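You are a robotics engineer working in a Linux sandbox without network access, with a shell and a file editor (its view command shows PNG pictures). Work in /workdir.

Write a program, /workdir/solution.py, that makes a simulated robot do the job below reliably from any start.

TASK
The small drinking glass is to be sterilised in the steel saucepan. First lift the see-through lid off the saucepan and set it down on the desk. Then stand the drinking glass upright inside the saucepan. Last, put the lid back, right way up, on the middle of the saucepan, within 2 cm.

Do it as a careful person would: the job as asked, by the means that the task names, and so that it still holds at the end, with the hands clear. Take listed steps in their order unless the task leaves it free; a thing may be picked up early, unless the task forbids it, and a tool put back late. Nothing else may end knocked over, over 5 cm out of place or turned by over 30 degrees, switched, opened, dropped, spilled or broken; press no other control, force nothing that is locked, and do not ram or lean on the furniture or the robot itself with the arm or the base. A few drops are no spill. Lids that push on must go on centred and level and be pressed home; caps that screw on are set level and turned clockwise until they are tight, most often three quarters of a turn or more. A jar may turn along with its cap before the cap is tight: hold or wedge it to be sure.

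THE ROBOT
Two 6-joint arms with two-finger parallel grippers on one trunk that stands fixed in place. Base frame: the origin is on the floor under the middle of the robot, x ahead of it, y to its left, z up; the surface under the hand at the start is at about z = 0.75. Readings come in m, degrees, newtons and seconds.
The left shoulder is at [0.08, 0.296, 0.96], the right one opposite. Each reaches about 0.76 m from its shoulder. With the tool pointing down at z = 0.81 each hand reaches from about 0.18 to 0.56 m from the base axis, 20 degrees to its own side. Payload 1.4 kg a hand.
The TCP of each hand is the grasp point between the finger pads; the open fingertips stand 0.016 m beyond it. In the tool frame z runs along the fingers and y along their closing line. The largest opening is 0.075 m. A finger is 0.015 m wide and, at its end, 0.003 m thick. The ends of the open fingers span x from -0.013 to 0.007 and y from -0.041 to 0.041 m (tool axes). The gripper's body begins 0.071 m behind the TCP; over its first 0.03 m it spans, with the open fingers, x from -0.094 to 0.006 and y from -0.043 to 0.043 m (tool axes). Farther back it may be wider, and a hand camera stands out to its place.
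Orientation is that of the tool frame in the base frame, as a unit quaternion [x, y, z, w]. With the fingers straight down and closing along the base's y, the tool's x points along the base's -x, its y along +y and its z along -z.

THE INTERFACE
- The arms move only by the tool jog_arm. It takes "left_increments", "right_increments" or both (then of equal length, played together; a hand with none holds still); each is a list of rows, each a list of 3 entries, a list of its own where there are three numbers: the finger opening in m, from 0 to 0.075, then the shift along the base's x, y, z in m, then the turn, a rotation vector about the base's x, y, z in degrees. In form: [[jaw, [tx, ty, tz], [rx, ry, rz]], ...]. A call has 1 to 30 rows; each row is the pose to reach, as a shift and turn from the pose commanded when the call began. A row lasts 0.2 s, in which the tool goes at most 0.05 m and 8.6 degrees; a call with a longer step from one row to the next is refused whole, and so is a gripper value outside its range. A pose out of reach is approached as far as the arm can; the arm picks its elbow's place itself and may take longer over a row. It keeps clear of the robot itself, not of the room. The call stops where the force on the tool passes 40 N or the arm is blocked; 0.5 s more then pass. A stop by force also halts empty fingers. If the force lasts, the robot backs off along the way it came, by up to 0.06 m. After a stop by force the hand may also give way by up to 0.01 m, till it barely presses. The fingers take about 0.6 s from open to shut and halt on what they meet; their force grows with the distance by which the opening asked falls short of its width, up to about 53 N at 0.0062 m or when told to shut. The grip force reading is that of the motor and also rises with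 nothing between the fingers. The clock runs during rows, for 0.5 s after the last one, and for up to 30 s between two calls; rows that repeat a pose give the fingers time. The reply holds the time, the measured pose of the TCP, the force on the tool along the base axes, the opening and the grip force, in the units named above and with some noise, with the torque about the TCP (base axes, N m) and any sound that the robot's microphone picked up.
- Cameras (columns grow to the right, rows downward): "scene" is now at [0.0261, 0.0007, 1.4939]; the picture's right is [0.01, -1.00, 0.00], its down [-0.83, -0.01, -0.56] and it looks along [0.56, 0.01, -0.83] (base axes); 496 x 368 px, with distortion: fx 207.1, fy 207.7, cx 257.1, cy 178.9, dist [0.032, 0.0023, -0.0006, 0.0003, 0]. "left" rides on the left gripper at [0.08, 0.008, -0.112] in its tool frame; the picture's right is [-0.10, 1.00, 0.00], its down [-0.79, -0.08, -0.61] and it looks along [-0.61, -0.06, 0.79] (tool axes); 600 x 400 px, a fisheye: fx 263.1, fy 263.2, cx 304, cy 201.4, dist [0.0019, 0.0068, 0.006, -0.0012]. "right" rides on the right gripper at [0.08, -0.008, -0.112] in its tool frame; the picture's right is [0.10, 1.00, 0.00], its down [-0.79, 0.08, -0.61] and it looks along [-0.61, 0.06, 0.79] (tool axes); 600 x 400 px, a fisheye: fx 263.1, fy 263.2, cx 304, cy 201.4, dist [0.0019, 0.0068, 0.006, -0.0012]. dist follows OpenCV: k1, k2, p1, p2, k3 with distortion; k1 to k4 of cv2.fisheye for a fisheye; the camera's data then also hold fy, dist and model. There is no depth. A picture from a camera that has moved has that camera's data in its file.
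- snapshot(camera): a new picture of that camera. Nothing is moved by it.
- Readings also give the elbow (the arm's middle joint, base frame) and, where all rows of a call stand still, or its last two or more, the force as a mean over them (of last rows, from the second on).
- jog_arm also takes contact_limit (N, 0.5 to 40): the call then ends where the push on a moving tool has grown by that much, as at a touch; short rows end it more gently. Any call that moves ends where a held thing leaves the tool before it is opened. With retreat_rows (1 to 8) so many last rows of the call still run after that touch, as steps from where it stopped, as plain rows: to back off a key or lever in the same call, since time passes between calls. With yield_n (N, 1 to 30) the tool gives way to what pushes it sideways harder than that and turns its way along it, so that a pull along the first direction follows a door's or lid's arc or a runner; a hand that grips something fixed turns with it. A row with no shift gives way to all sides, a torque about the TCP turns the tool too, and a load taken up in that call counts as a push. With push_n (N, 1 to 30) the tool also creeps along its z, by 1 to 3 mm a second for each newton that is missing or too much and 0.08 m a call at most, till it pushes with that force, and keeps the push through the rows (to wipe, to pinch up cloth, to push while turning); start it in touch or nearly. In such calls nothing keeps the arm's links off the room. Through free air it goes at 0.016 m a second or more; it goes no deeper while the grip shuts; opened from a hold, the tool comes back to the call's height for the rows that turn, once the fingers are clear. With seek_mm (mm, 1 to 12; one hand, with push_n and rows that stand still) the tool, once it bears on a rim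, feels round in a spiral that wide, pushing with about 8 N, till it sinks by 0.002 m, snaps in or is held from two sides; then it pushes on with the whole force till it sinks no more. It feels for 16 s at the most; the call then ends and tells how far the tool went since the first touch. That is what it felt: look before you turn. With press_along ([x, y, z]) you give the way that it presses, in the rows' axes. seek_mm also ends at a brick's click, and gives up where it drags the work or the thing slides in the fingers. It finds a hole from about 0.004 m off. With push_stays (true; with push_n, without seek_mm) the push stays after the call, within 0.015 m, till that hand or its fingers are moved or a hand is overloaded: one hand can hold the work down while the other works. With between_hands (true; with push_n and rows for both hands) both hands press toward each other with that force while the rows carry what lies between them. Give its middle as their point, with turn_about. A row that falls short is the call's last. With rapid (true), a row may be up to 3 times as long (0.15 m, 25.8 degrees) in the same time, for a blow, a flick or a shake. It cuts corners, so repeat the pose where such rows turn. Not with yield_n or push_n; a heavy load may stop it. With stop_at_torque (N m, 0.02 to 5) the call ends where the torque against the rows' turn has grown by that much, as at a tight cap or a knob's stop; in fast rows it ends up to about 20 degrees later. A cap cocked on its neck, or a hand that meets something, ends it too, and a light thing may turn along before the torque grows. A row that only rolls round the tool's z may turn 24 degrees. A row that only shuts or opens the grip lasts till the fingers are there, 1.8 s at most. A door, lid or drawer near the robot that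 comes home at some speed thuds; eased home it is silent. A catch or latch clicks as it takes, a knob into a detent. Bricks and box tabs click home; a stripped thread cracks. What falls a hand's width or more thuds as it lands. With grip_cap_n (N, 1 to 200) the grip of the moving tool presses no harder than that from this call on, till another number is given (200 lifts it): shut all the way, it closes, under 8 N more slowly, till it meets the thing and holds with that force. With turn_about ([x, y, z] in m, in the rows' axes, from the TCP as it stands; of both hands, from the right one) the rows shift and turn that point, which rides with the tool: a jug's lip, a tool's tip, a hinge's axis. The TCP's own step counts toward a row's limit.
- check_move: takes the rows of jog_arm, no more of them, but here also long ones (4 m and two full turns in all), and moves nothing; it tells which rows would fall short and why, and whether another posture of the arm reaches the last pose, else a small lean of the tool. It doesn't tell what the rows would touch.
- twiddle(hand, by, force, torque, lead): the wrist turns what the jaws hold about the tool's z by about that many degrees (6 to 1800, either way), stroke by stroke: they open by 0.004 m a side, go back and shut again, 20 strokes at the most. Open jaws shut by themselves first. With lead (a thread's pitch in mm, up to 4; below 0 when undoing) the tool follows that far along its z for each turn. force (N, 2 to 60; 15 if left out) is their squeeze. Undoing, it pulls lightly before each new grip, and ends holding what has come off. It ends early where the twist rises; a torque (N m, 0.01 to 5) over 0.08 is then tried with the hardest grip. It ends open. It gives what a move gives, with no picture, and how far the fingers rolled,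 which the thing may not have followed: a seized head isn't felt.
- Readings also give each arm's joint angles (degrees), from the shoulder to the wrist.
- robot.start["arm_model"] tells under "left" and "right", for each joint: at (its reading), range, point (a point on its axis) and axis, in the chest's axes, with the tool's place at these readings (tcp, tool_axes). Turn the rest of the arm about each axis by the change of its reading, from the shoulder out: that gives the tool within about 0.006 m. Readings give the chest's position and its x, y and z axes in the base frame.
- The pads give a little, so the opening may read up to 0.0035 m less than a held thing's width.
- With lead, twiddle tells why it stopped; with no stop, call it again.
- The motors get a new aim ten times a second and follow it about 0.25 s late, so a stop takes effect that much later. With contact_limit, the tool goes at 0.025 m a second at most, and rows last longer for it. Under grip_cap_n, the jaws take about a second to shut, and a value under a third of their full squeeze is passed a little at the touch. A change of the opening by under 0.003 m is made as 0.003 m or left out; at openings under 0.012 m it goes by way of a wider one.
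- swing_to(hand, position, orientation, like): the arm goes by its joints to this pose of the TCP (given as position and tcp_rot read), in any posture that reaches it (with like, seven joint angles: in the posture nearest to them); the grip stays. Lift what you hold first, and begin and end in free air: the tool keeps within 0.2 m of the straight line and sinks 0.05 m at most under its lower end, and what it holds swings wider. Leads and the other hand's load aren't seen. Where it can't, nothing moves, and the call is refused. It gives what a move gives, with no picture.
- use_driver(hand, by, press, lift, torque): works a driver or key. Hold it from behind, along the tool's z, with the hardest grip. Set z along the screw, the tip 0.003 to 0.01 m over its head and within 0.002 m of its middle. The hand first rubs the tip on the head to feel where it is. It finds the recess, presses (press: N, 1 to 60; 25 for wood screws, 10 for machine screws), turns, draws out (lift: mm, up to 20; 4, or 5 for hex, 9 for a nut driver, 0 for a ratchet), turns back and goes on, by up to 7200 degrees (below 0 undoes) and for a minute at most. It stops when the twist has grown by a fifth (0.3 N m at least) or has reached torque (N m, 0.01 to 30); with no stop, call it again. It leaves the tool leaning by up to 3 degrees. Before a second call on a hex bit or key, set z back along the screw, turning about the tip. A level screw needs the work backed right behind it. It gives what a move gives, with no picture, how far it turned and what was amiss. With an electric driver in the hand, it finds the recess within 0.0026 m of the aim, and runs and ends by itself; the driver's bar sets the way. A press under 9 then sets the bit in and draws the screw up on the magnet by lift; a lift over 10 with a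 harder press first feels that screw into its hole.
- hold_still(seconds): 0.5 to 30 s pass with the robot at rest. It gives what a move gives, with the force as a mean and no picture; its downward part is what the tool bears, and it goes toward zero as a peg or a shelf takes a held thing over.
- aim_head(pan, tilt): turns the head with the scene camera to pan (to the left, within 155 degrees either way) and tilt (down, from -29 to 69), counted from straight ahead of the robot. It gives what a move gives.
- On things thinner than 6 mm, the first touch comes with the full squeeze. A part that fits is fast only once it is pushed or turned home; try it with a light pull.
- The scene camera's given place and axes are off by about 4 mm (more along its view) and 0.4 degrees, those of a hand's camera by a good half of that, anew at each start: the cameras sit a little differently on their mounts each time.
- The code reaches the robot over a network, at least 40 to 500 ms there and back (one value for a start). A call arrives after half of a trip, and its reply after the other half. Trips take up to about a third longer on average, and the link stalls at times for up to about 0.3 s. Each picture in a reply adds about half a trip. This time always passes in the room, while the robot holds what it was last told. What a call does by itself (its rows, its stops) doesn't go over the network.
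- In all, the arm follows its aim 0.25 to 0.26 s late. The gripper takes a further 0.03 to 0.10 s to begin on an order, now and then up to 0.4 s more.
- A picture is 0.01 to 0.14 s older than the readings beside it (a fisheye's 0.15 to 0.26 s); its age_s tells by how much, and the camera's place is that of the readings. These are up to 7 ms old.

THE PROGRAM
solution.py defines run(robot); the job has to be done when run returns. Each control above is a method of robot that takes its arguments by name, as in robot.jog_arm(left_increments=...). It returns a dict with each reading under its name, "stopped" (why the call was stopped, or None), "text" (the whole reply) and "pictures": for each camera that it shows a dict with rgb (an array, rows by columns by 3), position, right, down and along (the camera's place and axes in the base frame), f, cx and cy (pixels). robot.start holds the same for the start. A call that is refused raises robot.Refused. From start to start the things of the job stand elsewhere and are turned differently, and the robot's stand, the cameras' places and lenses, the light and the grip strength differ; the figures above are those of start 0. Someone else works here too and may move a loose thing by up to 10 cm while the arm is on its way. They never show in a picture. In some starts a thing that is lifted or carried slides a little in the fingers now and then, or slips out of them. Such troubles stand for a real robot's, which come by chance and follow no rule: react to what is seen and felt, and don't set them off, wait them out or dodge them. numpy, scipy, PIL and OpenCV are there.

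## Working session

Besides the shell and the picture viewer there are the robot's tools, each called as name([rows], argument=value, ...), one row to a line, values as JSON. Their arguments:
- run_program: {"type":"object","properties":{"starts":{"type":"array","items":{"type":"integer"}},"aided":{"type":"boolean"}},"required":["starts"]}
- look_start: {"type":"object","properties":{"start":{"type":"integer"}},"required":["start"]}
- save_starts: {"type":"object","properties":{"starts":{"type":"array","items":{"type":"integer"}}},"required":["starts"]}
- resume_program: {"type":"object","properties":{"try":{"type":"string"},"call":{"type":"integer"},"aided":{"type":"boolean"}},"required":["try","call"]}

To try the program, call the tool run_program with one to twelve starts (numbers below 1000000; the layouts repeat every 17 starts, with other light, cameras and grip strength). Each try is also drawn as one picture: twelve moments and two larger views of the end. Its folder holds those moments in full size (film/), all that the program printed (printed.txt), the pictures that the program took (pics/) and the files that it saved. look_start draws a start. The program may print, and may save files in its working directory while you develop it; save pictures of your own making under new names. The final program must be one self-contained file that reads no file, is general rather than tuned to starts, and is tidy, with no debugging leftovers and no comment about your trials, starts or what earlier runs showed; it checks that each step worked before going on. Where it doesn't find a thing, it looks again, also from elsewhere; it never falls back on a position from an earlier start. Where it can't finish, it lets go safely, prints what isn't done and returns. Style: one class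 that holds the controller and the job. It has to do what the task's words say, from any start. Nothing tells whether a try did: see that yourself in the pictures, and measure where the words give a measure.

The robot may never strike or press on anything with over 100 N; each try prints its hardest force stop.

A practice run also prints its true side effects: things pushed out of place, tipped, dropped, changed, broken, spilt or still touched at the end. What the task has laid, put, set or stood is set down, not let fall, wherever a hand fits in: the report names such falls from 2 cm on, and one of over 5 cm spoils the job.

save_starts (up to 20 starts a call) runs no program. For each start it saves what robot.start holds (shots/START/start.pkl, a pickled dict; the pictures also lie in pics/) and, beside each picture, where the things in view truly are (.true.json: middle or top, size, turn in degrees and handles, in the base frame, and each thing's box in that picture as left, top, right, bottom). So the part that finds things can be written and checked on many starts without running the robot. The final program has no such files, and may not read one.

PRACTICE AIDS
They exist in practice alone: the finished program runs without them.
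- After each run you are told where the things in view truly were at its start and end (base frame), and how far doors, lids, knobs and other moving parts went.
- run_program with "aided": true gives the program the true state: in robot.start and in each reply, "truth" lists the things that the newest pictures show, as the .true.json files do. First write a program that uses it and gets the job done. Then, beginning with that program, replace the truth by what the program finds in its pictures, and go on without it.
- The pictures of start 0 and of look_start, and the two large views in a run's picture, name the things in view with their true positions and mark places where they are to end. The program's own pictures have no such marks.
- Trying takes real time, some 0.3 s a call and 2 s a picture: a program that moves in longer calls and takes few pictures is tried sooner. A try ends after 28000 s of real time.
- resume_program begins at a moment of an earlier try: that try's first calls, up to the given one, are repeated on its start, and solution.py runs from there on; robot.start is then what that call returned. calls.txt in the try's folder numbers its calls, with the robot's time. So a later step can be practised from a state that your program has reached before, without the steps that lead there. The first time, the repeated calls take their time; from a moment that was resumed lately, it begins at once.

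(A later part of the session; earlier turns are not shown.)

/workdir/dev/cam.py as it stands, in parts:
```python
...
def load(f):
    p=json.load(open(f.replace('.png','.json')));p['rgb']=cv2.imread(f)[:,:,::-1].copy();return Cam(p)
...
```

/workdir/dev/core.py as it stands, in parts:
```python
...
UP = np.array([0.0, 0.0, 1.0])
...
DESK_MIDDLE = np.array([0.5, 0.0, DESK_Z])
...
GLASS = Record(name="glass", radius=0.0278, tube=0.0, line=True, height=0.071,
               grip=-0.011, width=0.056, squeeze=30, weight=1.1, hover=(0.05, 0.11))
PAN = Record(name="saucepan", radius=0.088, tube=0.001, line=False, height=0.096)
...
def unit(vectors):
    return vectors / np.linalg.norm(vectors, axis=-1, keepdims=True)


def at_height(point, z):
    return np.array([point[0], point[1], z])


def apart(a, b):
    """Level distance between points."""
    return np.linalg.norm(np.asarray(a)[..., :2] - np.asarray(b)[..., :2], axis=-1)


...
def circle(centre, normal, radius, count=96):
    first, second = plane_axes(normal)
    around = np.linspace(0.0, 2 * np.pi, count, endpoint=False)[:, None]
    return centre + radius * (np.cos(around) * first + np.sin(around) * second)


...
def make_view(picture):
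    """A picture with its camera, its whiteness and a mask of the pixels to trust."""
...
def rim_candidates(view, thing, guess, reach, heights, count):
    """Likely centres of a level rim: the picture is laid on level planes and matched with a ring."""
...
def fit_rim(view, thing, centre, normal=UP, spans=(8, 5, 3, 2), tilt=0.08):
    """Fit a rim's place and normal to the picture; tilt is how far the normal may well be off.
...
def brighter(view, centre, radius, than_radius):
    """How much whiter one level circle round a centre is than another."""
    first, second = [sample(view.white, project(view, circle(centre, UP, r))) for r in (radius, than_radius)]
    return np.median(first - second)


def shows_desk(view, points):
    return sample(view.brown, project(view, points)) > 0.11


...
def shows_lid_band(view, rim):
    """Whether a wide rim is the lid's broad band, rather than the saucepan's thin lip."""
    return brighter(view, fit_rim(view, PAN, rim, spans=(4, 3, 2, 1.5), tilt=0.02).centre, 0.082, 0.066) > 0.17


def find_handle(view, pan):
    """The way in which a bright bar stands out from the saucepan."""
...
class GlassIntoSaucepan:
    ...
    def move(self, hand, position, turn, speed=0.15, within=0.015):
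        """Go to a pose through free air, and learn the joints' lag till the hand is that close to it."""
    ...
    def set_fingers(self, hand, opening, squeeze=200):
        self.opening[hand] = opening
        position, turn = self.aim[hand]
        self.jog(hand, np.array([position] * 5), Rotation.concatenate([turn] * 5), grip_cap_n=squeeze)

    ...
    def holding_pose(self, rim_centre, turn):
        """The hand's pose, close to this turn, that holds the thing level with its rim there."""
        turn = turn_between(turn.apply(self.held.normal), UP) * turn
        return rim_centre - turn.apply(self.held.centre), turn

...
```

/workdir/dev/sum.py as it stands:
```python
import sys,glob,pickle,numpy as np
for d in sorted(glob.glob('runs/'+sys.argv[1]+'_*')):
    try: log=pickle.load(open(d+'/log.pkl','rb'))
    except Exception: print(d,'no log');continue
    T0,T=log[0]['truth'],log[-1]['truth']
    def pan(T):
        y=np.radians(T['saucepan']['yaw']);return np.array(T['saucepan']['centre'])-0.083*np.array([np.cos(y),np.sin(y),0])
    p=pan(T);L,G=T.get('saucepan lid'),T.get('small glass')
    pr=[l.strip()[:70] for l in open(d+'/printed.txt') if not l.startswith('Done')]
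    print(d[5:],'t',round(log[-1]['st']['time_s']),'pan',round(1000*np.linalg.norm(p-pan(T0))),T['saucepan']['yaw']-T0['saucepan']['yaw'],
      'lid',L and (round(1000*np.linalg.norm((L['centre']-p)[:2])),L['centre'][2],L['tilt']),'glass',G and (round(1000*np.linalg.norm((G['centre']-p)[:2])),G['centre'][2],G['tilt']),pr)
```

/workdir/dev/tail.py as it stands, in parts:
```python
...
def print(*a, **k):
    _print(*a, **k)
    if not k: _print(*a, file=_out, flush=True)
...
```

```bash
cd /workdir && python dev/sum.py 012 && python - <<'E'
import json,glob
out={}
for n in range(17):
    f=glob.glob(f'shots/{n}/pics/*scene*.true.json')[0];t=json.load(open(f));t=t if isinstance(t,list) else t.get('things',t)
    for x in t:
        if x['name']=='saucepan lid': out[n]=x['centre'][:2]
print(out)
open('dev/layouts.py','w').write('LAYOUTS = '+repr(out)+'\n')
E
cat > dev/faults.py <<'E'

FAULTS = {0: 'blind', 11: 'blind', 16: 'blind', 1: 'askew15', 7: 'askew25', 8: 'under', 3: 'under', 2: 'giveup', 9: 'dropglass', 14: 'check', 5: 'droplid', 10: 'droplid',
          4: 'under', 13: 'dropglass', 6: 'askew40', 12: 'dropglassin', 15: 'giveup2'}
class Faulty(Dev):
    fault = None; fired = 0
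    def read_desk(self, view):
        if self.fault is None:
            c = [x['centre'] for x in self.state['truth'] if x['name'] == 'saucepan lid'][0]
            self.fault = FAULTS.get(min(LAYOUTS, key=lambda n: apart(LAYOUTS[n], c)), ''); print('FAULT', self.fault)
        if self.fault == 'blind' and not view.fisheye: return False
        return super().read_desk(view)
    def set_down(self, c, turn, **k):
        if self.fault.startswith('askew') and self.glass_in and not self.fired:
            self.fired = 1; c = c + np.array([0.6, -0.8, 0.4]) * int(self.fault[5:]) / 1000 * [1, 1, 0] + 0.012 * UP
        if self.fault == 'under' and not self.fired:
            self.fired = 1
            self.move(self.held.hand, *self.holding_pose(c + 0.02 * UP, turn), speed=0.04)
            h = self.pan + 0.23 * self.handle; c = at_height(h + 0.085 * unit(at_height(c - h, 0)), c[2])
        if self.fault == 'dropglassin' and self.held.thing is GLASS and not self.fired:
            self.fired = 1
            self.move(self.held.hand, *self.holding_pose(c + 0.018 * UP, turn), speed=0.04)
            self.set_fingers(self.held.hand, 0.075)
        super().set_down(c, turn, **k)
    def sight_held(self, view):
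        if not self.fired and (self.fault, self.held.thing.name) in (('dropglass', 'glass'), ('droplid', 'lid')):
            self.fired = 1; self.set_fingers(self.held.hand, 0.075)
        return super().sight_held(view)
    def stand_glass(self):
        if self.fault.startswith('giveup'): raise RuntimeError('injected')
        super().stand_glass()
        if self.fault == 'check':
            self.glass_in = False; raise RuntimeError('injected')
    def set_aside(self):
        if self.fault == 'giveup2' and self.held.thing is GLASS: raise RuntimeError('injected')
        super().set_aside()
Dev = Faulty
ROUNDS = 9
E
cat dev/core.py dev/tail.py dev/layouts.py dev/faults.py > solution.py; sed -i 's/^class Faulty(Dev):/class Faulty(Dev):/' solution.py; python -c "import solution"; rm -f log.txt
```

```text
012_start12 t 163 pan 2 1.0 lid (1, 0.865, 0) glass (6, 0.791, 0) []
012_start13 t 189 pan 0 0.0 lid (2, 0.866, 0) glass (9, 0.791, 0) []
012_start2 t 171 pan 1 0.0 lid (1, 0.866, 0) glass (6, 0.791, 0) []
012_start34 t 174 pan 0 0.0 lid (0, 0.865, 0) glass (17, 0.791, 0) []
012_start35 t 193 pan 0 0.0 lid (0, 0.865, 0) glass (20, 0.791, 0) ['Setback: the lid is 5 cm from where it was seen.']
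012_start36 t 169 pan 0 0.0 lid (2, 0.866, 0) glass (9, 0.791, 0) []
012_start37 t 192 pan 0 0.0 lid (2, 0.866, 0) glass (7, 0.791, 0) []
012_start38 t 185 pan 0 0.0 lid (1, 0.865, 0) glass (7, 0.791, 0) ['Setback: the lid is 6 cm from where it was seen.']
012_start39 t 215 pan 0 0.0 lid (2, 0.866, 0) glass (24, 0.791, 0) ['!! 87 stopped in row 8 (left hand): the held thing left the tool; the ', 'Setback: the lid has left the fingers.']
012_start6 t 174 pan 0 0.0 lid (2, 0.866, 0) glass (6, 0.791, 0) []
012_start8 t 221 pan 0 0.0 lid (2, 0.866, 0) glass (20, 0.791, 0) []
012_start9 t 171 pan 1 0.0 lid (1, 0.865, 0) glass (7, 0.791, 0) []
{0: [0.572, 0.131], 1: [0.512, 0.025], 2: [0.41, 0.146], 3: [0.528, 0.174], 4: [0.564, 0.11], 5: [0.609, 0.135], 6: [0.547, 0.162], 7: [0.41, 0.062], 8: [0.535, 0.19], 9: [0.484, 0.005], 10: [0.604, -0.087], 11: [0.669, 0.02], 12: [0.587, -0.06], 13: [0.608, 0.106], 14: [0.515, 0.215], 15: [0.497, 0.11], 16: [0.498, 0.04]}
```

run_program(starts=[0,11,1,7,8,3,2,9,14,5,6,15], aided=true)

```text
start 0: the program ran to its end; ended at 219 s after 128 calls; force stops 0; side effects: none; picture: runs/013_start0/film.png
truly, at the start (base frame, m): saucepan lid middle [0.572, 0.131, 0.865], turned 38.0 degrees; repair desk top [0.672, 0.1, 0.75], turned -90.0 degrees; small glass middle [0.314, 0.006, 0.786], turned -21.0 degrees; saucepan top [0.572, 0.131, 0.755], turned 38.0 degrees; saucepan middle [0.638, 0.182, 0.799], turned 38.0 degrees
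truly, at the end (base frame, m): saucepan lid middle [0.572, 0.131, 0.865], turned 38.0 degrees; repair desk top [0.672, 0.1, 0.75], turned -90.0 degrees; small glass middle [0.314, 0.006, 0.786], turned -21.0 degrees; saucepan top [0.572, 0.131, 0.755], turned 38.0 degrees; saucepan middle [0.638, 0.182, 0.799], turned 38.0 degrees
truly, parts that move: lid latch turns from 0 (shut) to 60 (open) degrees: -0 at the start, -0 to -0 on the way, -0 at the end
FAULT blind
Setback: the saucepan is not found.
Setback: the saucepan is not found.
Setback: the saucepan is not found.
Setback: the saucepan is not found.
Setback: the saucepan is not found.
Setback: the saucepan is not found.
Setback: the saucepan is not found.
Setback: the saucepan is not found.
Setback: the saucepan is not found.
Not done: the glass does not stand in the saucepan, and the lid is not put back over it.

start 11: the program ran to its end; ended at 232 s after 131 calls; force stops 0; side effects: none; picture: runs/013_start11/film.png
truly, at the start (base frame, m): saucepan lid middle [0.669, 0.02, 0.865], turned 137.0 degrees; repair desk top [0.722, 0.05, 0.75], turned -90.0 degrees; small glass middle [0.359, -0.164, 0.786], turned -148.0 degrees; saucepan middle [0.608, 0.076, 0.799], turned 137.0 degrees
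truly, at the end (base frame, m): saucepan lid middle [0.669, 0.02, 0.865], turned 137.0 degrees; repair desk top [0.722, 0.05, 0.75], turned -90.0 degrees; small glass middle [0.359, -0.164, 0.786], turned -148.0 degrees; saucepan middle [0.608, 0.076, 0.799], turned 137.0 degrees
truly, parts that move: lid latch turns from 0 (shut) to 60 (open) degrees: -0 at the start, -0 to -0 on the way, -0 at the end; cook lever slides from 0 (shut) to 12 (open) mm: -0 at the start, -0 to -0 on the way, -0 at the end
FAULT blind
Setback: the saucepan is not found.
Setback: the saucepan is not found.
Setback: the saucepan is not found.
Setback: the saucepan is not found.
Setback: the saucepan is not found.
Setback: the saucepan is not found.
Setback: the glass is not found.
Setback: the saucepan is not found.
Setback: the lid is 4 cm from where it was seen.
Not done: the glass does not stand in the saucepan, and the lid is not put back over it.

start 1: the program ran to its end; ended at 321 s after 183 calls; force stops 0; side effects: none; picture: runs/013_start1/film.png
truly, at the start (base frame, m): saucepan lid middle [0.512, 0.025, 0.865], turned -92.0 degrees; small glass middle [0.345, -0.14, 0.786], turned -126.0 degrees; saucepan top [0.512, 0.025, 0.755], turned -92.0 degrees; saucepan middle [0.509, -0.058, 0.799], turned -92.0 degrees; microfibre cloth middle [0.596, -0.38, 0.772], its own corners [[0.626, -0.292, 0.753], [0.708, -0.46, 0.757], [0.566, -0.461, 0.759], [0.538, -0.3, 0.753]], 38% lying open
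truly, at the end (base frame, m): saucepan lid middle [0.522, 0.014, 0.869], turned -110.0 degrees; repair desk top [0.622, 0.1, 0.75], turned -90.0 degrees; small glass middle [0.518, 0.023, 0.791], turned -95.0 degrees; saucepan top [0.512, 0.025, 0.755], turned -92.0 degrees; saucepan middle [0.509, -0.058, 0.799], turned -92.0 degrees; microfibre cloth middle [0.596, -0.38, 0.772], its own corners [[0.626, -0.292, 0.753], [0.708, -0.46, 0.757], [0.566, -0.461, 0.759], [0.538, -0.3, 0.753]], 38% lying open
truly, parts that move: lid latch turns from 0 (shut) to 60 (open) degrees: -0 at the start, -0 to -0 on the way, -0 at the end; cook lever slides from 0 (shut) to 12 (open) mm: -0 at the start, -0 to -0 on the way, -0 at the end; power bank button slides from 0 (shut) to 1 (open) mm: -0 at the start, -0 to -0 on the way, -0 at the end; rice cooker lid turns from 0 (shut) to 93 (open) degrees: -0 at the start, -0 to -0 on the way, -0 at the end
FAULT askew15
  !! 42 stopped in row 8 (left hand): the held thing left the tool; the commanded pose is now the measured one []
Setback: the glass has left the fingers.
Setback: the lid is 2 cm from where it was seen.
Setback: the saucepan is not found.
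Setback: the saucepan is not found.
Setback: the saucepan is not found.
Setback: the saucepan is not found.
Setback: the saucepan is not found.
Not done: the glass stands in the saucepan, but the lid is not back on.

start 7: the program ran to its end; ended at 322 s after 176 calls; force stops 0; side effects: none; picture: runs/013_start7/film.png
truly, at the start (base frame, m): saucepan lid middle [0.41, 0.062, 0.865], turned 112.0 degrees; repair desk top [0.622, 0.1, 0.75], turned -90.0 degrees; small glass middle [0.28, -0.12, 0.786], turned 151.0 degrees; saucepan top [0.41, 0.062, 0.755], turned 111.0 degrees; saucepan middle [0.379, 0.139, 0.799], turned 111.0 degrees; microfibre cloth middle [0.596, -0.38, 0.772], its own corners [[0.626, -0.292, 0.753], [0.708, -0.46, 0.757], [0.566, -0.46, 0.759], [0.538, -0.3, 0.753]], 38% lying open
truly, at the end (base frame, m): saucepan lid middle [0.424, 0.048, 0.87], turned 110.0 degrees; repair desk top [0.622, 0.1, 0.75], turned -90.0 degrees; small glass middle [0.414, 0.058, 0.791], turned 175.0 degrees; saucepan top [0.41, 0.062, 0.755], turned 111.0 degrees; saucepan middle [0.38, 0.139, 0.799], turned 111.0 degrees; microfibre cloth middle [0.596, -0.38, 0.772], its own corners [[0.626, -0.292, 0.753], [0.708, -0.46, 0.757], [0.566, -0.46, 0.759], [0.538, -0.3, 0.753]], 38% lying open
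truly, parts that move: lid latch turns from 0 (shut) to 60 (open) degrees: -0 at the start, -0 to -0 on the way, -0 at the end
FAULT askew25
Setback: the lid is 3 cm from where it was seen.
Setback: the saucepan is not found.
Setback: the saucepan is not found.
Setback: the saucepan is not found.
Setback: the saucepan is not found.
Setback: the saucepan is not found.
Setback: the saucepan is not found.
Not done: the glass stands in the saucepan, but the lid is not back on.

start 8: the program ran to its end; ended at 248 s after 108 calls; force stops 0; side effects: none; picture: runs/013_start8/film.png
truly, at the start (base frame, m): saucepan lid middle [0.535, 0.19, 0.865], turned 96.0 degrees; small glass middle [0.508, -0.112, 0.786], turned 144.0 degrees; saucepan top [0.535, 0.19, 0.755], turned 96.0 degrees; saucepan middle [0.526, 0.273, 0.799], turned 96.0 degrees
truly, at the end (base frame, m): saucepan lid middle [0.535, 0.189, 0.865], turned 101.0 degrees; repair desk top [0.672, 0.15, 0.75], turned -90.0 degrees; small glass middle [0.557, 0.183, 0.791], turned 173.0 degrees; saucepan top [0.535, 0.188, 0.755], turned 96.0 degrees; saucepan middle [0.527, 0.271, 0.799], turned 96.0 degrees
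truly, parts that move: lid latch turns from 0 (shut) to 60 (open) degrees: -0 at the start, -0 to -0 on the way, -0 at the end; cook lever slides from 0 (shut) to 12 (open) mm: -0 at the start, -0 to -0 on the way, -0 at the end; pen button slides from 0 (shut) to 5 (open) mm: -0 at the start, -0 to -0 on the way, -0 at the end; power bank button slides from 0 (shut) to 1 (open) mm: -0 at the start, -0 to -0 on the way, -0 at the end
FAULT under
Setback: the lid is 8 cm from where it was seen.
Done: the glass stands in the saucepan and the lid is back on.

start 3: the program ran to its end; ended at 186 s after 96 calls; force stops 0; side effects: none; picture: runs/013_start3/film.png
truly, at the start (base frame, m): saucepan lid middle [0.528, 0.174, 0.865], turned -142.0 degrees; repair desk top [0.622, 0.1, 0.75], turned -90.0 degrees; small glass middle [0.265, -0.179, 0.786], turned 110.0 degrees; saucepan top [0.528, 0.174, 0.755], turned -142.0 degrees; saucepan middle [0.463, 0.122, 0.799], turned -142.0 degrees; power bank middle [0.516, 0.63, 0.762], turned -85.0 degrees
truly, at the end (base frame, m): saucepan lid middle [0.532, 0.175, 0.865], turned -69.0 degrees; repair desk top [0.622, 0.1, 0.75], turned -90.0 degrees; small glass middle [0.539, 0.173, 0.791], turned 162.0 degrees; saucepan top [0.531, 0.175, 0.755], turned -141.0 degrees; saucepan middle [0.467, 0.123, 0.799], turned -141.0 degrees
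truly, parts that move: lid latch turns from 0 (shut) to 60 (open) degrees: -0 at the start, -0 to -0 on the way, -0 at the end; cook lever slides from 0 (shut) to 12 (open) mm: -0 at the start, -0 to -0 on the way, -0 at the end
FAULT under
Done: the glass stands in the saucepan and the lid is back on.

start 2: the program ran to its end; ended at 249 s after 125 calls; force stops 0; side effects: none; picture: runs/013_start2/film.png
truly, at the start (base frame, m): saucepan lid middle [0.41, 0.146, 0.865], turned 2.0 degrees; repair desk top [0.622, 0.1, 0.75], turned -90.0 degrees; small glass middle [0.407, -0.082, 0.786], turned 46.0 degrees; saucepan top [0.41, 0.146, 0.755], turned 2.0 degrees; saucepan middle [0.493, 0.15, 0.799], turned 2.0 degrees
truly, at the end (base frame, m): saucepan lid middle [0.38, 0.408, 0.779], turned 44.0 degrees; repair desk top [0.622, 0.1, 0.75], turned -90.0 degrees; small glass middle [0.285, 0.577, 0.786], turned 166.0 degrees; saucepan top [0.41, 0.146, 0.755], turned 2.0 degrees; saucepan middle [0.493, 0.15, 0.799], turned 2.0 degrees; microfibre cloth middle [0.596, -0.38, 0.772], its own corners [[0.626, -0.292, 0.753], [0.708, -0.46, 0.757], [0.566, -0.461, 0.759], [0.538, -0.3, 0.753]], 38% lying open
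truly, parts that move: lid latch turns from 0 (shut) to 60 (open) degrees: -0 at the start, -0 to -0 on the way, -0 at the end
FAULT giveup
Setback: injected.
  !! 46 stopped in row 7 (left hand): the held thing left the tool; the commanded pose is now the measured one []
Setback: the glass has left the fingers.
Setback: the glass has left the fingers.
Setback: injected.
  !! 63 stopped in row 8 (left hand): the held thing left the tool; the commanded pose is now the measured one []
Setback: the glass has left the fingers.
Setback: the glass has left the fingers.
Setback: injected.
Setback: injected.
Setback: injected.
Not done: the glass does not stand in the saucepan, and the lid is not put back over it.

start 9: the program ran to its end; ended at 205 s after 115 calls; force stops 0; side effects: none; picture: runs/013_start9/film.png
truly, at the start (base frame, m): saucepan lid middle [0.484, 0.005, 0.865], turned -90.0 degrees; repair desk top [0.672, 0.05, 0.75], turned -90.0 degrees; small glass middle [0.299, -0.098, 0.786], turned -68.0 degrees; saucepan top [0.484, 0.005, 0.755], turned -90.0 degrees; saucepan middle [0.484, -0.078, 0.799], turned -90.0 degrees
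truly, at the end (base frame, m): saucepan lid middle [0.484, 0.003, 0.866], turned -93.0 degrees; repair desk top [0.672, 0.05, 0.75], turned -90.0 degrees; small glass middle [0.489, 0.007, 0.791], turned -72.0 degrees; saucepan top [0.484, 0.005, 0.755], turned -90.0 degrees; saucepan middle [0.483, -0.079, 0.799], turned -90.0 degrees
truly, parts that move: lid latch turns from 0 (shut) to 60 (open) degrees: -0 at the start, -0 to -0 on the way, -0 at the end; power bank button slides from 0 (shut) to 1 (open) mm: -0 at the start, -0 to -0 on the way, -0 at the end
FAULT dropglass
Setback: the glass has left the fingers.
Done: the glass stands in the saucepan and the lid is back on.

start 14: the program ran to its end; ended at 219 s after 113 calls; force stops 0; side effects: none; picture: runs/013_start14/film.png
truly, at the start (base frame, m): saucepan lid middle [0.515, 0.215, 0.865], turned -40.0 degrees; small glass middle [0.406, -0.169, 0.786], turned 160.0 degrees; saucepan top [0.515, 0.215, 0.755], turned -40.0 degrees; saucepan middle [0.579, 0.161, 0.799], turned -40.0 degrees
truly, at the end (base frame, m): saucepan lid middle [0.515, 0.214, 0.866], turned -62.0 degrees; repair desk top [0.672, 0.15, 0.75], turned -90.0 degrees; small glass middle [0.536, 0.209, 0.791], turned -158.0 degrees; saucepan top [0.515, 0.215, 0.755], turned -40.0 degrees; saucepan middle [0.579, 0.161, 0.799], turned -40.0 degrees
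truly, parts that move: lid latch turns from 0 (shut) to 60 (open) degrees: -0 at the start, -0 to -0 on the way, -0 at the end; cook lever slides from 0 (shut) to 12 (open) mm: -0 at the start, -0 to -0 on the way, -0 at the end
FAULT check
Setback: injected.
Setback: the lid is 7 cm from where it was seen.
Done: the glass stands in the saucepan and the lid is back on.

start 5: the program ran to its end; ended at 213 s after 119 calls; force stops 0; side effects: none; picture: runs/013_start5/film.png
truly, at the start (base frame, m): saucepan lid middle [0.609, 0.135, 0.865], turned -84.0 degrees; repair desk top [0.672, 0.1, 0.75], turned -90.0 degrees; small glass middle [0.42, -0.023, 0.786], turned 123.0 degrees; saucepan top [0.609, 0.135, 0.755], turned -84.0 degrees; saucepan middle [0.617, 0.052, 0.799], turned -84.0 degrees
truly, at the end (base frame, m): saucepan lid middle [0.609, 0.133, 0.866], turned -84.0 degrees; repair desk top [0.672, 0.1, 0.75], turned -90.0 degrees; small glass middle [0.617, 0.132, 0.791], turned 131.0 degrees; saucepan top [0.609, 0.135, 0.755], turned -84.0 degrees; saucepan middle [0.618, 0.052, 0.799], turned -84.0 degrees
truly, parts that move: lid latch turns from 0 (shut) to 60 (open) degrees: -0 at the start, -0 to -0 on the way, -0 at the end; cook lever slides from 0 (shut) to 12 (open) mm: -0 at the start, -0 to -0 on the way, -0 at the end; power bank button slides from 0 (shut) to 1 (open) mm: -0 at the start, -0 to -0 on the way, -0 at the end; rice cooker lid turns from 0 (shut) to 93 (open) degrees: -0 at the start, -0 to -0 on the way, -0 at the end
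FAULT droplid
Setback: the lid has left the fingers.
Done: the glass stands in the saucepan and the lid is back on.

start 6: the program ran to its end; ended at 309 s after 180 calls; force stops 0; side effects: none; picture: runs/013_start6/film.png
truly, at the start (base frame, m): saucepan lid middle [0.547, 0.162, 0.865], turned 1.0 degrees; repair desk top [0.722, 0.1, 0.75], turned -90.0 degrees; small glass middle [0.389, -0.078, 0.786], turned 69.0 degrees; saucepan top [0.547, 0.162, 0.755], turned 1.0 degrees; saucepan middle [0.63, 0.163, 0.799], turned 1.0 degrees
truly, at the end (base frame, m): saucepan lid middle [0.573, 0.132, 0.872], turned 2.0 degrees; repair desk top [0.722, 0.1, 0.75], turned -90.0 degrees; small glass middle [0.556, 0.161, 0.791], turned 109.0 degrees; saucepan top [0.547, 0.162, 0.755], turned 1.0 degrees; saucepan middle [0.63, 0.163, 0.799], turned 1.0 degrees
truly, parts that move: pen button slides from 0 (shut) to 5 (open) mm: -0 at the start, -0 to -0 on the way, -0 at the end; lid latch turns from 0 (shut) to 60 (open) degrees: -0 at the start, -0 to -0 on the way, -0 at the end; cook lever slides from 0 (shut) to 12 (open) mm: -0 at the start, -0 to -0 on the way, -0 at the end
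FAULT askew40
Setback: the lid is 4 cm from where it was seen.
Setback: the saucepan is not found.
Setback: the saucepan is not found.
Setback: the saucepan is not found.
Setback: the saucepan is not found.
Setback: the saucepan is not found.
Setback: the saucepan is not found.
Not done: the glass stands in the saucepan, but the lid is not back on.

start 15: the program ran to its end; ended at 107 s after 56 calls; force stops 0; side effects: none; picture: runs/013_start15/film.png
truly, at the start (base frame, m): saucepan lid middle [0.497, 0.11, 0.865], turned 154.0 degrees; small glass middle [0.44, -0.166, 0.786], turned 81.0 degrees; saucepan top [0.497, 0.11, 0.755], turned 154.0 degrees; saucepan middle [0.422, 0.147, 0.799], turned 154.0 degrees
truly, at the end (base frame, m): saucepan lid middle [0.409, 0.378, 0.779], turned -170.0 degrees; repair desk top [0.622, 0.15, 0.75], turned -90.0 degrees; small glass middle [0.446, -0.169, 0.786], turned 80.0 degrees; saucepan top [0.498, 0.11, 0.755], turned 154.0 degrees; saucepan middle [0.423, 0.146, 0.799], turned 154.0 degrees; microfibre cloth middle [0.596, -0.33, 0.772], its own corners [[0.626, -0.242, 0.753], [0.708, -0.41, 0.757], [0.566, -0.411, 0.759], [0.538, -0.25, 0.753]], 38% lying open
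truly, parts that move: lid latch turns from 0 (shut) to 60 (open) degrees: -0 at the start, -0 to -0 on the way, -0 at the end; cook lever slides from 0 (shut) to 12 (open) mm: -0 at the start, -0 to -0 on the way, -0 at the end; power bank button slides from 0 (shut) to 1 (open) mm: -0 at the start, -0 to -0 on the way, -0 at the end
FAULT giveup2
Setback: injected.
Setback: injected.
Setback: injected.
Setback: injected.
Setback: injected.
Setback: injected.
Setback: injected.
Setback: injected.
Setback: injected.
Not done: the glass does not stand in the saucepan, and the lid is not put back over it.
```

```bash
cd /workdir && cat > dev/sc.py <<'E'
import sys,pickle,cv2,numpy as np
ims=[]
for a in sys.argv[1:]:
    d,i=a.split(':');log=pickle.load(open('runs/'+d+'/log.pkl','rb'))
    e=log[int(i)]
    im=np.ascontiguousarray(e['pic']['rgb'][:,:,::-1])
    if e['cam']=='scene': im=im[40:260,83:413]
    ims.append(cv2.resize(im,(660,440),interpolation=cv2.INTER_CUBIC))
while len(ims)%3:ims.append(ims[0]*0)
cv2.imwrite('dev/a.png',np.vstack([np.hstack(ims[i:i+3]) for i in range(0,len(ims),3)]))
E
python dev/sc.py 013_start0:4 013_start0:5 013_start11:4 013_start1:-6 013_start7:-6 013_start6:-6 013_start1:-2 013_start7:-2 013_start6:-2; grep -B7 -A22 '!! 46' runs/013_start2/log.txt | cut -c1-200; grep -B5 -A3 '!! 42' runs/013_start1/log.txt | cut -c1-200
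```

```text
  LOOK 10 #42 t=79.2 attempt/pick left [('n lid', [0.38, 0.408, 0.779], 0), ('glass', [0.407, -0.082, 0.786], 0), ('cepan', [0.493, 0.15, 0.799], 0)]
    find glass [ 0.3992 -0.0881  0.8248] d=[-1.1 -0.5 -0.1] n=[0.4 0. ] share 0.89 sup 0.99
  fingers#43 0.0 0.056 29.3 [ 0.3997 -0.0871  0.8156]
   #44 pick/move l at [ 0.3993 -0.0849  0.8387] err [ 0.3  0.7 -2.4] [0.4 0.1 0.1] sag [ 0.1  0.1 -0.1 -0.1] el 65 F [0.5, -0.2, -3.3] w 0.056
  LOOK 11 #45 t=84.6 attempt/pick left [('n lid', [0.38, 0.408, 0.779], 0), ('glass', [0.405, -0.081, 0.808], 1), ('cepan', [0.493, 0.15, 0.799], 0)]
    find glass [ 0.3985 -0.0857  0.8485] d=[-1.   1.8  0.1] n=[ 1.  -0.5] share 0.51 sup 0.94
Setback: injected.
  !! 46 stopped in row 7 (left hand): the held thing left the tool; the commanded pose is now the measured one []
   #46 rise/move l at [ 0.3969 -0.0828  0.8902] err [ 1.  -1.6  1.5] [-0.5 -0.3 -0.2] sag [ 0.1 -0.   0.  -0.2] el 60 F [-3.5, 3.8, -2.2] w 0.0216
Setback: the glass has left the fingers.
PLAN left 20 0 [0.28, -0.01, 0.81] 0.3
   #47 rise/move l at [ 0.3964 -0.0828  0.9224] err [ 1.5 -2.2  2.4] [-0.6 -0.6 -0.1] sag [ 0.1 -0.   0.  -0.2] el 55 F [0.7, 0.7, -1.7] w 0.0
Setback: the glass has left the fingers.
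  fingers#48 0.069 0.0688 0.1 [ 0.3972 -0.0833  0.9264]
   #49 rise/move l at [ 0.3746 -0.0596  0.9486] err [ 1.2 -2.  -1.4] [-0.1 -0.1 -0.1] sag [ 0.1 -0.   0.  -0.2] el 65 F [4.9, -4.7, 0.7] w 0.0688
   #50 park/move l at [0.291  0.3798 1.0969] err [ 1.  -0.1 -3.1] [-0.   0.5  0.3] sag [ 0.1 -0.1  0.1 -0.1] el 109 F [0.5, -1.8, -2.6] w 0.0748
  LOOK 12 #52 t=99.5 attempt/survey scene [('n lid', [0.38, 0.408, 0.779], 0), ('glass', [0.388, -0.09, 0.786], 0), ('cepan', [0.493, 0.15, 0.799], 0)]
  desk True pan [0.4163 0.1445 0.846 ] handle 2.0 lid [0.3843 0.4076 0.764 ] glass [ 0.3963 -0.094   0.821 ]
PLAN left 20 0 [0.396, -0.094, 0.81] 0.0
   #53 pick/move l at [ 0.3651 -0.0541  0.952 ] err [1.3 1.8 2. ] [-0.3 -0.4  0.6] sag [-0.1 -0.2  0.  -0.1] el 67 F [-4.4, 4.7, -1.7] w 0.0748
   #54 pick/move l at [ 0.3651 -0.0563  0.9211] err [ 1.3 -0.4  1.1] [-0.3 -0.5  0.1] sag [-0.   0.  -0.2  0.1] el 73 F [-0.4, 1.5, 1.3] w 0.0748
  LOOK 13 #55 t=109.2 attempt/pick left [('n lid', [0.38, 0.408, 0.779], 0), ('glass', [0.388, -0.09, 0.786], 0), ('cepan', [0.493, 0.15, 0.799], 0)]
    find glass [ 0.3825 -0.0949  0.8252] d=[-13.8  -0.9   4.2] n=[-0.4  0.4] share 1.00 sup 1.00
   #56 pick/move l at [ 0.3712 -0.082   0.8563] err [ 1.  -1.4  2.5] [-0.5 -0.3 -0.2] sag [-0.   0.1 -0.3  0.2] el 75 F [-1.9, 2.9, 0.6] w 0.0748
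  LOOK 14 #57 t=112.2 attempt/pick left [('n lid', [0.38, 0.408, 0.779], 0), ('glass', [0.388, -0.09, 0.786], 0), ('cepan', [0.493, 0.15, 0.799], 0)]
    find glass [ 0.3808 -0.0953  0.8247] d=[-1.1 -1.  -0.1] n=[ 0.4 -0.2] share 1.00 sup 1.00
   #58 pick/move l at [ 0.3804 -0.0945  0.8145] err [ 0.7 -0.7  0.7] [-0.2 -0.2 -0.4] sag [ 0.   0.2 -0.3  0.3] el 72 F [-3.6, 5.4, 0.2] w 0.0748
  LOOK 15 #59 t=115.1 attempt/pick left [('n lid', [0.38, 0.408, 0.779], 0), ('glass', [0.388, -0.09, 0.786], 0), ('cepan', [0.493, 0.15, 0.799], 0)]
    find glass [ 0.38   -0.0959  0.8247] d=[-0.9 -0.5 -0.2] n=[ 0.3 -0.1] share 0.89 sup 1.00
  fingers#60 0.0 0.0556 29.1 [ 0.381  -0.0954  0.815 ]
  fingers#39 0.0 0.0559 26.9 [ 0.3351 -0.1529  0.8217]
   #40 pick/move l at [ 0.3349 -0.153   0.8446] err [ 0.7 -0.9 -2.9] [-0.1  0.3 -0.1] sag [-0.  -0.   0.  -0.1] el 62 F [0.4, 0.5, -3.1] w 0.0559
  LOOK 10 #41 t=79.7 attempt/pick left [('n lid', [0.401, 0.261, 0.779], 0), ('glass', [0.345, -0.14, 0.808], 0), ('cepan', [0.509, -0.058, 0.799], 0)]
    find glass [ 0.3355 -0.1529  0.8551] d=[-0.4  1.6  0.3] n=[ 0.4 -0.5] share 0.54 sup 1.00
PLAN left 20 0 [0.512, 0.023, 0.815] 0.6
  !! 42 stopped in row 8 (left hand): the held thing left the tool; the commanded pose is now the measured one []
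   #42 rise/move l at [ 0.3335 -0.1496  0.8994] err [ 1.3 -0.8  4.8] [-0.7 -0.4 -0.1] sag [-0.  -0.2  0.1 -0.1] el 57 F [0.7, -1.5, -0.4] w 0.0213
Setback: the glass has left the fingers.
  fingers#43 0.069 0.0684 0.0 [ 0.3337 -0.149   0.9   ]
```

View /workdir/dev/a.png

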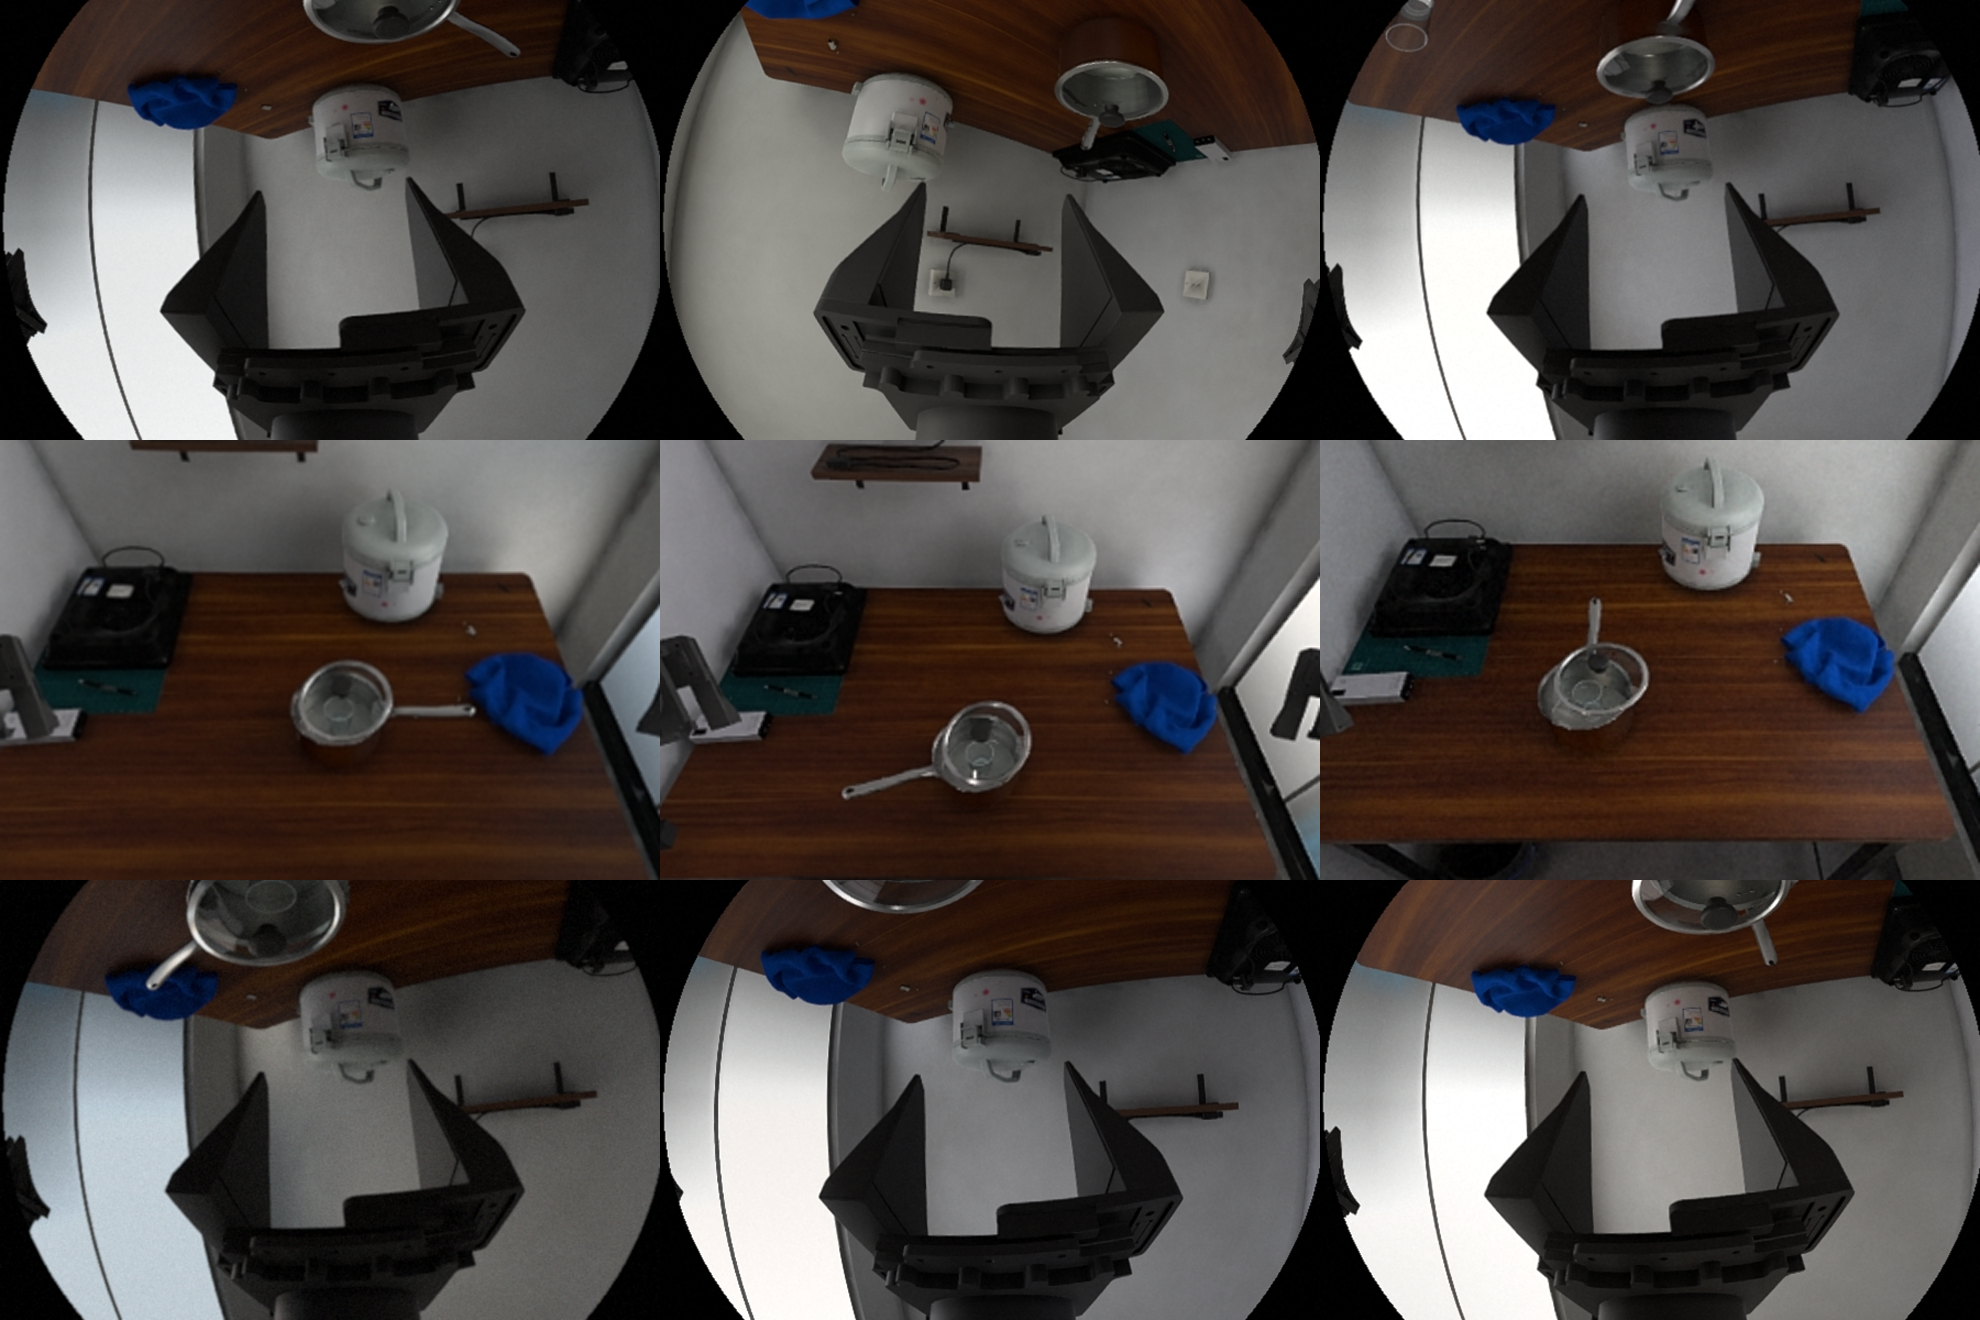

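```bash
cd /workdir && cat > dev/t14.py <<'E'
import sys,pickle;sys.path.insert(0,'dev')
from core import *
np.set_printoptions(precision=3,suppress=True,linewidth=220)
for d in ('013_start1','013_start7','013_start6'):
    log=pickle.load(open('runs/'+d+'/log.pkl','rb'))
    for e in log[-6:-2]:
        view=make_view(e['pic']);T=e['truth']
        y=np.radians(T['saucepan']['yaw']);pan=np.array(T['saucepan']['centre'])-0.083*np.array([np.cos(y),np.sin(y),0])
        fits=[fit_rim(view,PAN,x,spans=(3,2,2,1.5),tilt=.01) for x in rim_candidates(view,PAN,DESK_MIDDLE+PAN.height*UP,.65,[0.],6)]
        out=[]
        for f in sorted(fits,key=lambda f:-f.share)[:4]:
            r=f.centre-view.position;p=view.position+r*(.846-view.position[2])/r[2]
            h=find_handle(view,p)
            out.append(f'{f.share:.2f} dz{f.centre[2]-.846:.2f} off{apart(p,pan):.3f} st{brighter(view,p,.05,.125):.1f} desk{shows_desk(view,circle(p,UP,.15)).mean():.2f} b{int(shows_lid_band(view,p))}')
        print(d,T['saucepan lid']['tilt'],' | '.join(out))
E
python dev/t14.py; for s in 3 8; do grep -E "LOOK|slide|Setback|PLAN" runs/013_start$s/log.txt | sed -E 's/attempt\///; s/\(.glass.*\(.cepan.,/ PAN/' | cut -c1-150 | awk '{k=$0; sub(/.*PAN/,"",k); if (k!=last || $0 !~ /LOOK/) print; if ($0 ~ /LOOK/) last=k}'; done
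```

```text
013_start1 8 0.79 dz0.01 off0.002 st1.2 desk0.97 b0 | 0.78 dz0.01 off0.002 st1.2 desk0.97 b0 | 0.77 dz0.01 off0.002 st1.2 desk0.97 b0 | 0.61 dz0.02 off0.033 st1.0 desk0.97 b1
013_start1 8 0.78 dz0.01 off0.003 st1.2 desk0.97 b0 | 0.77 dz0.01 off0.003 st1.2 desk0.97 b0 | 0.55 dz0.00 off0.036 st1.1 desk0.98 b1 | 0.49 dz-0.00 off0.342 st1.5 desk0.69 b0
013_start1 8 0.81 dz0.01 off0.001 st1.2 desk0.98 b0 | 0.81 dz0.01 off0.002 st1.2 desk0.97 b0 | 0.80 dz0.01 off0.002 st1.2 desk0.97 b0 | 0.56 dz0.00 off0.036 st1.1 desk0.98 b1
013_start1 8 0.79 dz0.01 off0.002 st1.2 desk0.97 b0 | 0.79 dz0.01 off0.002 st1.2 desk0.97 b0 | 0.57 dz0.01 off0.033 st1.0 desk0.97 b1 | 0.47 dz-0.02 off0.013 st1.0 desk0.98 b0
013_start7 12 0.77 dz-0.00 off0.005 st1.2 desk0.98 b0 | 0.76 dz-0.00 off0.005 st1.2 desk0.98 b0 | 0.66 dz-0.00 off0.034 st1.0 desk0.98 b1 | 0.64 dz-0.01 off0.035 st1.0 desk0.98 b1
013_start7 12 0.78 dz-0.00 off0.004 st1.1 desk0.98 b0 | 0.78 dz-0.00 off0.004 st1.1 desk0.98 b0 | 0.61 dz0.03 off0.030 st1.1 desk0.98 b1 | 0.57 dz-0.01 off0.036 st1.0 desk0.98 b1
013_start7 12 0.80 dz-0.00 off0.008 st1.2 desk0.97 b0 | 0.79 dz-0.00 off0.008 st1.2 desk0.97 b0 | 0.64 dz0.04 off0.024 st1.1 desk0.98 b1 | 0.62 dz-0.00 off0.032 st0.9 desk0.98 b1
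013_start7 12 0.78 dz-0.00 off0.003 st1.1 desk0.97 b0 | 0.78 dz-0.00 off0.003 st1.1 desk0.97 b0 | 0.78 dz-0.00 off0.003 st1.1 desk0.97 b0 | 0.68 dz0.04 off0.028 st1.1 desk0.98 b1
013_start6 0 0.90 dz0.02 off0.045 st0.8 desk0.97 b1 | 0.79 dz0.01 off0.005 st1.3 desk0.98 b0 | 0.78 dz0.01 off0.005 st1.2 desk0.98 b0 | 0.51 dz0.01 off0.463 st1.6 desk0.68 b0
013_start6 0 0.83 dz0.02 off0.044 st0.7 desk0.97 b1 | 0.79 dz0.01 off0.007 st1.2 desk0.98 b0 | 0.46 dz0.00 off0.456 st1.6 desk0.68 b0 | 0.43 dz0.01 off0.461 st1.6 desk0.67 b0
013_start6 0 0.89 dz0.02 off0.045 st0.7 desk0.97 b1 | 0.75 dz0.01 off0.003 st1.2 desk0.97 b0 | 0.75 dz0.01 off0.003 st1.2 desk0.97 b0 | 0.53 dz-0.03 off0.445 st1.5 desk0.69 b0
013_start6 0 0.86 dz0.02 off0.046 st0.7 desk0.97 b1 | 0.76 dz0.01 off0.004 st1.2 desk0.97 b0 | 0.76 dz0.01 off0.004 st1.2 desk0.97 b0 | 0.52 dz0.01 off0.467 st1.6 desk0.67 b0
  LOOK 0 #4 t=9.1 survey scene [('n lid', [0.528, 0.174, 0.865], 0),  PAN [0.463, 0.122, 0.799], 0)]
PLAN left 25 0 [0.527, 0.174, 0.889] 0.0
PLAN left 25 0 [0.39, 0.4, 0.803] 0.3
  LOOK 6 #32 t=67.0 survey scene [('n lid', [0.363, 0.121, 0.779], 0),  PAN [0.464, 0.121, 0.799], 0)]
PLAN left 20 0 [0.263, -0.178, 0.81] 0.0
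PLAN left 20 0 [0.525, 0.174, 0.815] 0.5
PLAN left 35 -24 [0.359, 0.122, 0.803] 1.0
  LOOK 20 #74 t=146.4 pick left [('n lid', [0.363, 0.122, 0.801], 1),  PAN [0.466, 0.122, 0.799], 0)]
   #75 slide_cl/move l at [0.3024 0.1786 0.8314] err [1.6 0.4 1.1] [-0.  -0.5  0.5] sag [-0.1 -0.2 -0.1  0.2] el 152 F [2.2, -2.1, -4.0] w 0.04
PLAN left 35 0 [0.526, 0.174, 0.889] 0.4
  LOOK 24 #93 t=180.8 seat_lid left [('n lid', [0.532, 0.175, 0.865], 0),  PAN [0.467, 0.123, 0.799], 0)]
  LOOK 0 #4 t=10.1 survey scene [('n lid', [0.535, 0.19, 0.865], 0),  PAN [0.526, 0.273, 0.799], 0)]
PLAN left 25 0 [0.541, 0.192, 0.889] 0.0
PLAN left 25 0 [0.38, 0.54, 0.803] 0.7
  LOOK 6 #33 t=80.5 survey scene [('n lid', [0.461, 0.472, 0.779], 0),  PAN [0.527, 0.271, 0.799], 0)]
PLAN left 35 0 [0.515, -0.11, 0.81] 1.8
PLAN left 35 0 [0.549, 0.187, 0.815] 2.0
PLAN left 30 -48 [0.464, 0.471, 0.803] 1.6
Setback: the lid is 8 cm from where it was seen.
PLAN left 25 0 [0.416, 0.519, 0.803] 0.0
   #87 slide_cl/move l at [0.39   0.5263 0.8259] err [-1.3  0.4 -0.9] [0.2 0.  0.3] sag [ 0.  -0.1 -0.  -0.1] el 115 F [4.6, 2.3, -4.1] w 0.0399
PLAN left 25 0 [0.54, 0.189, 0.889] 0.0
```

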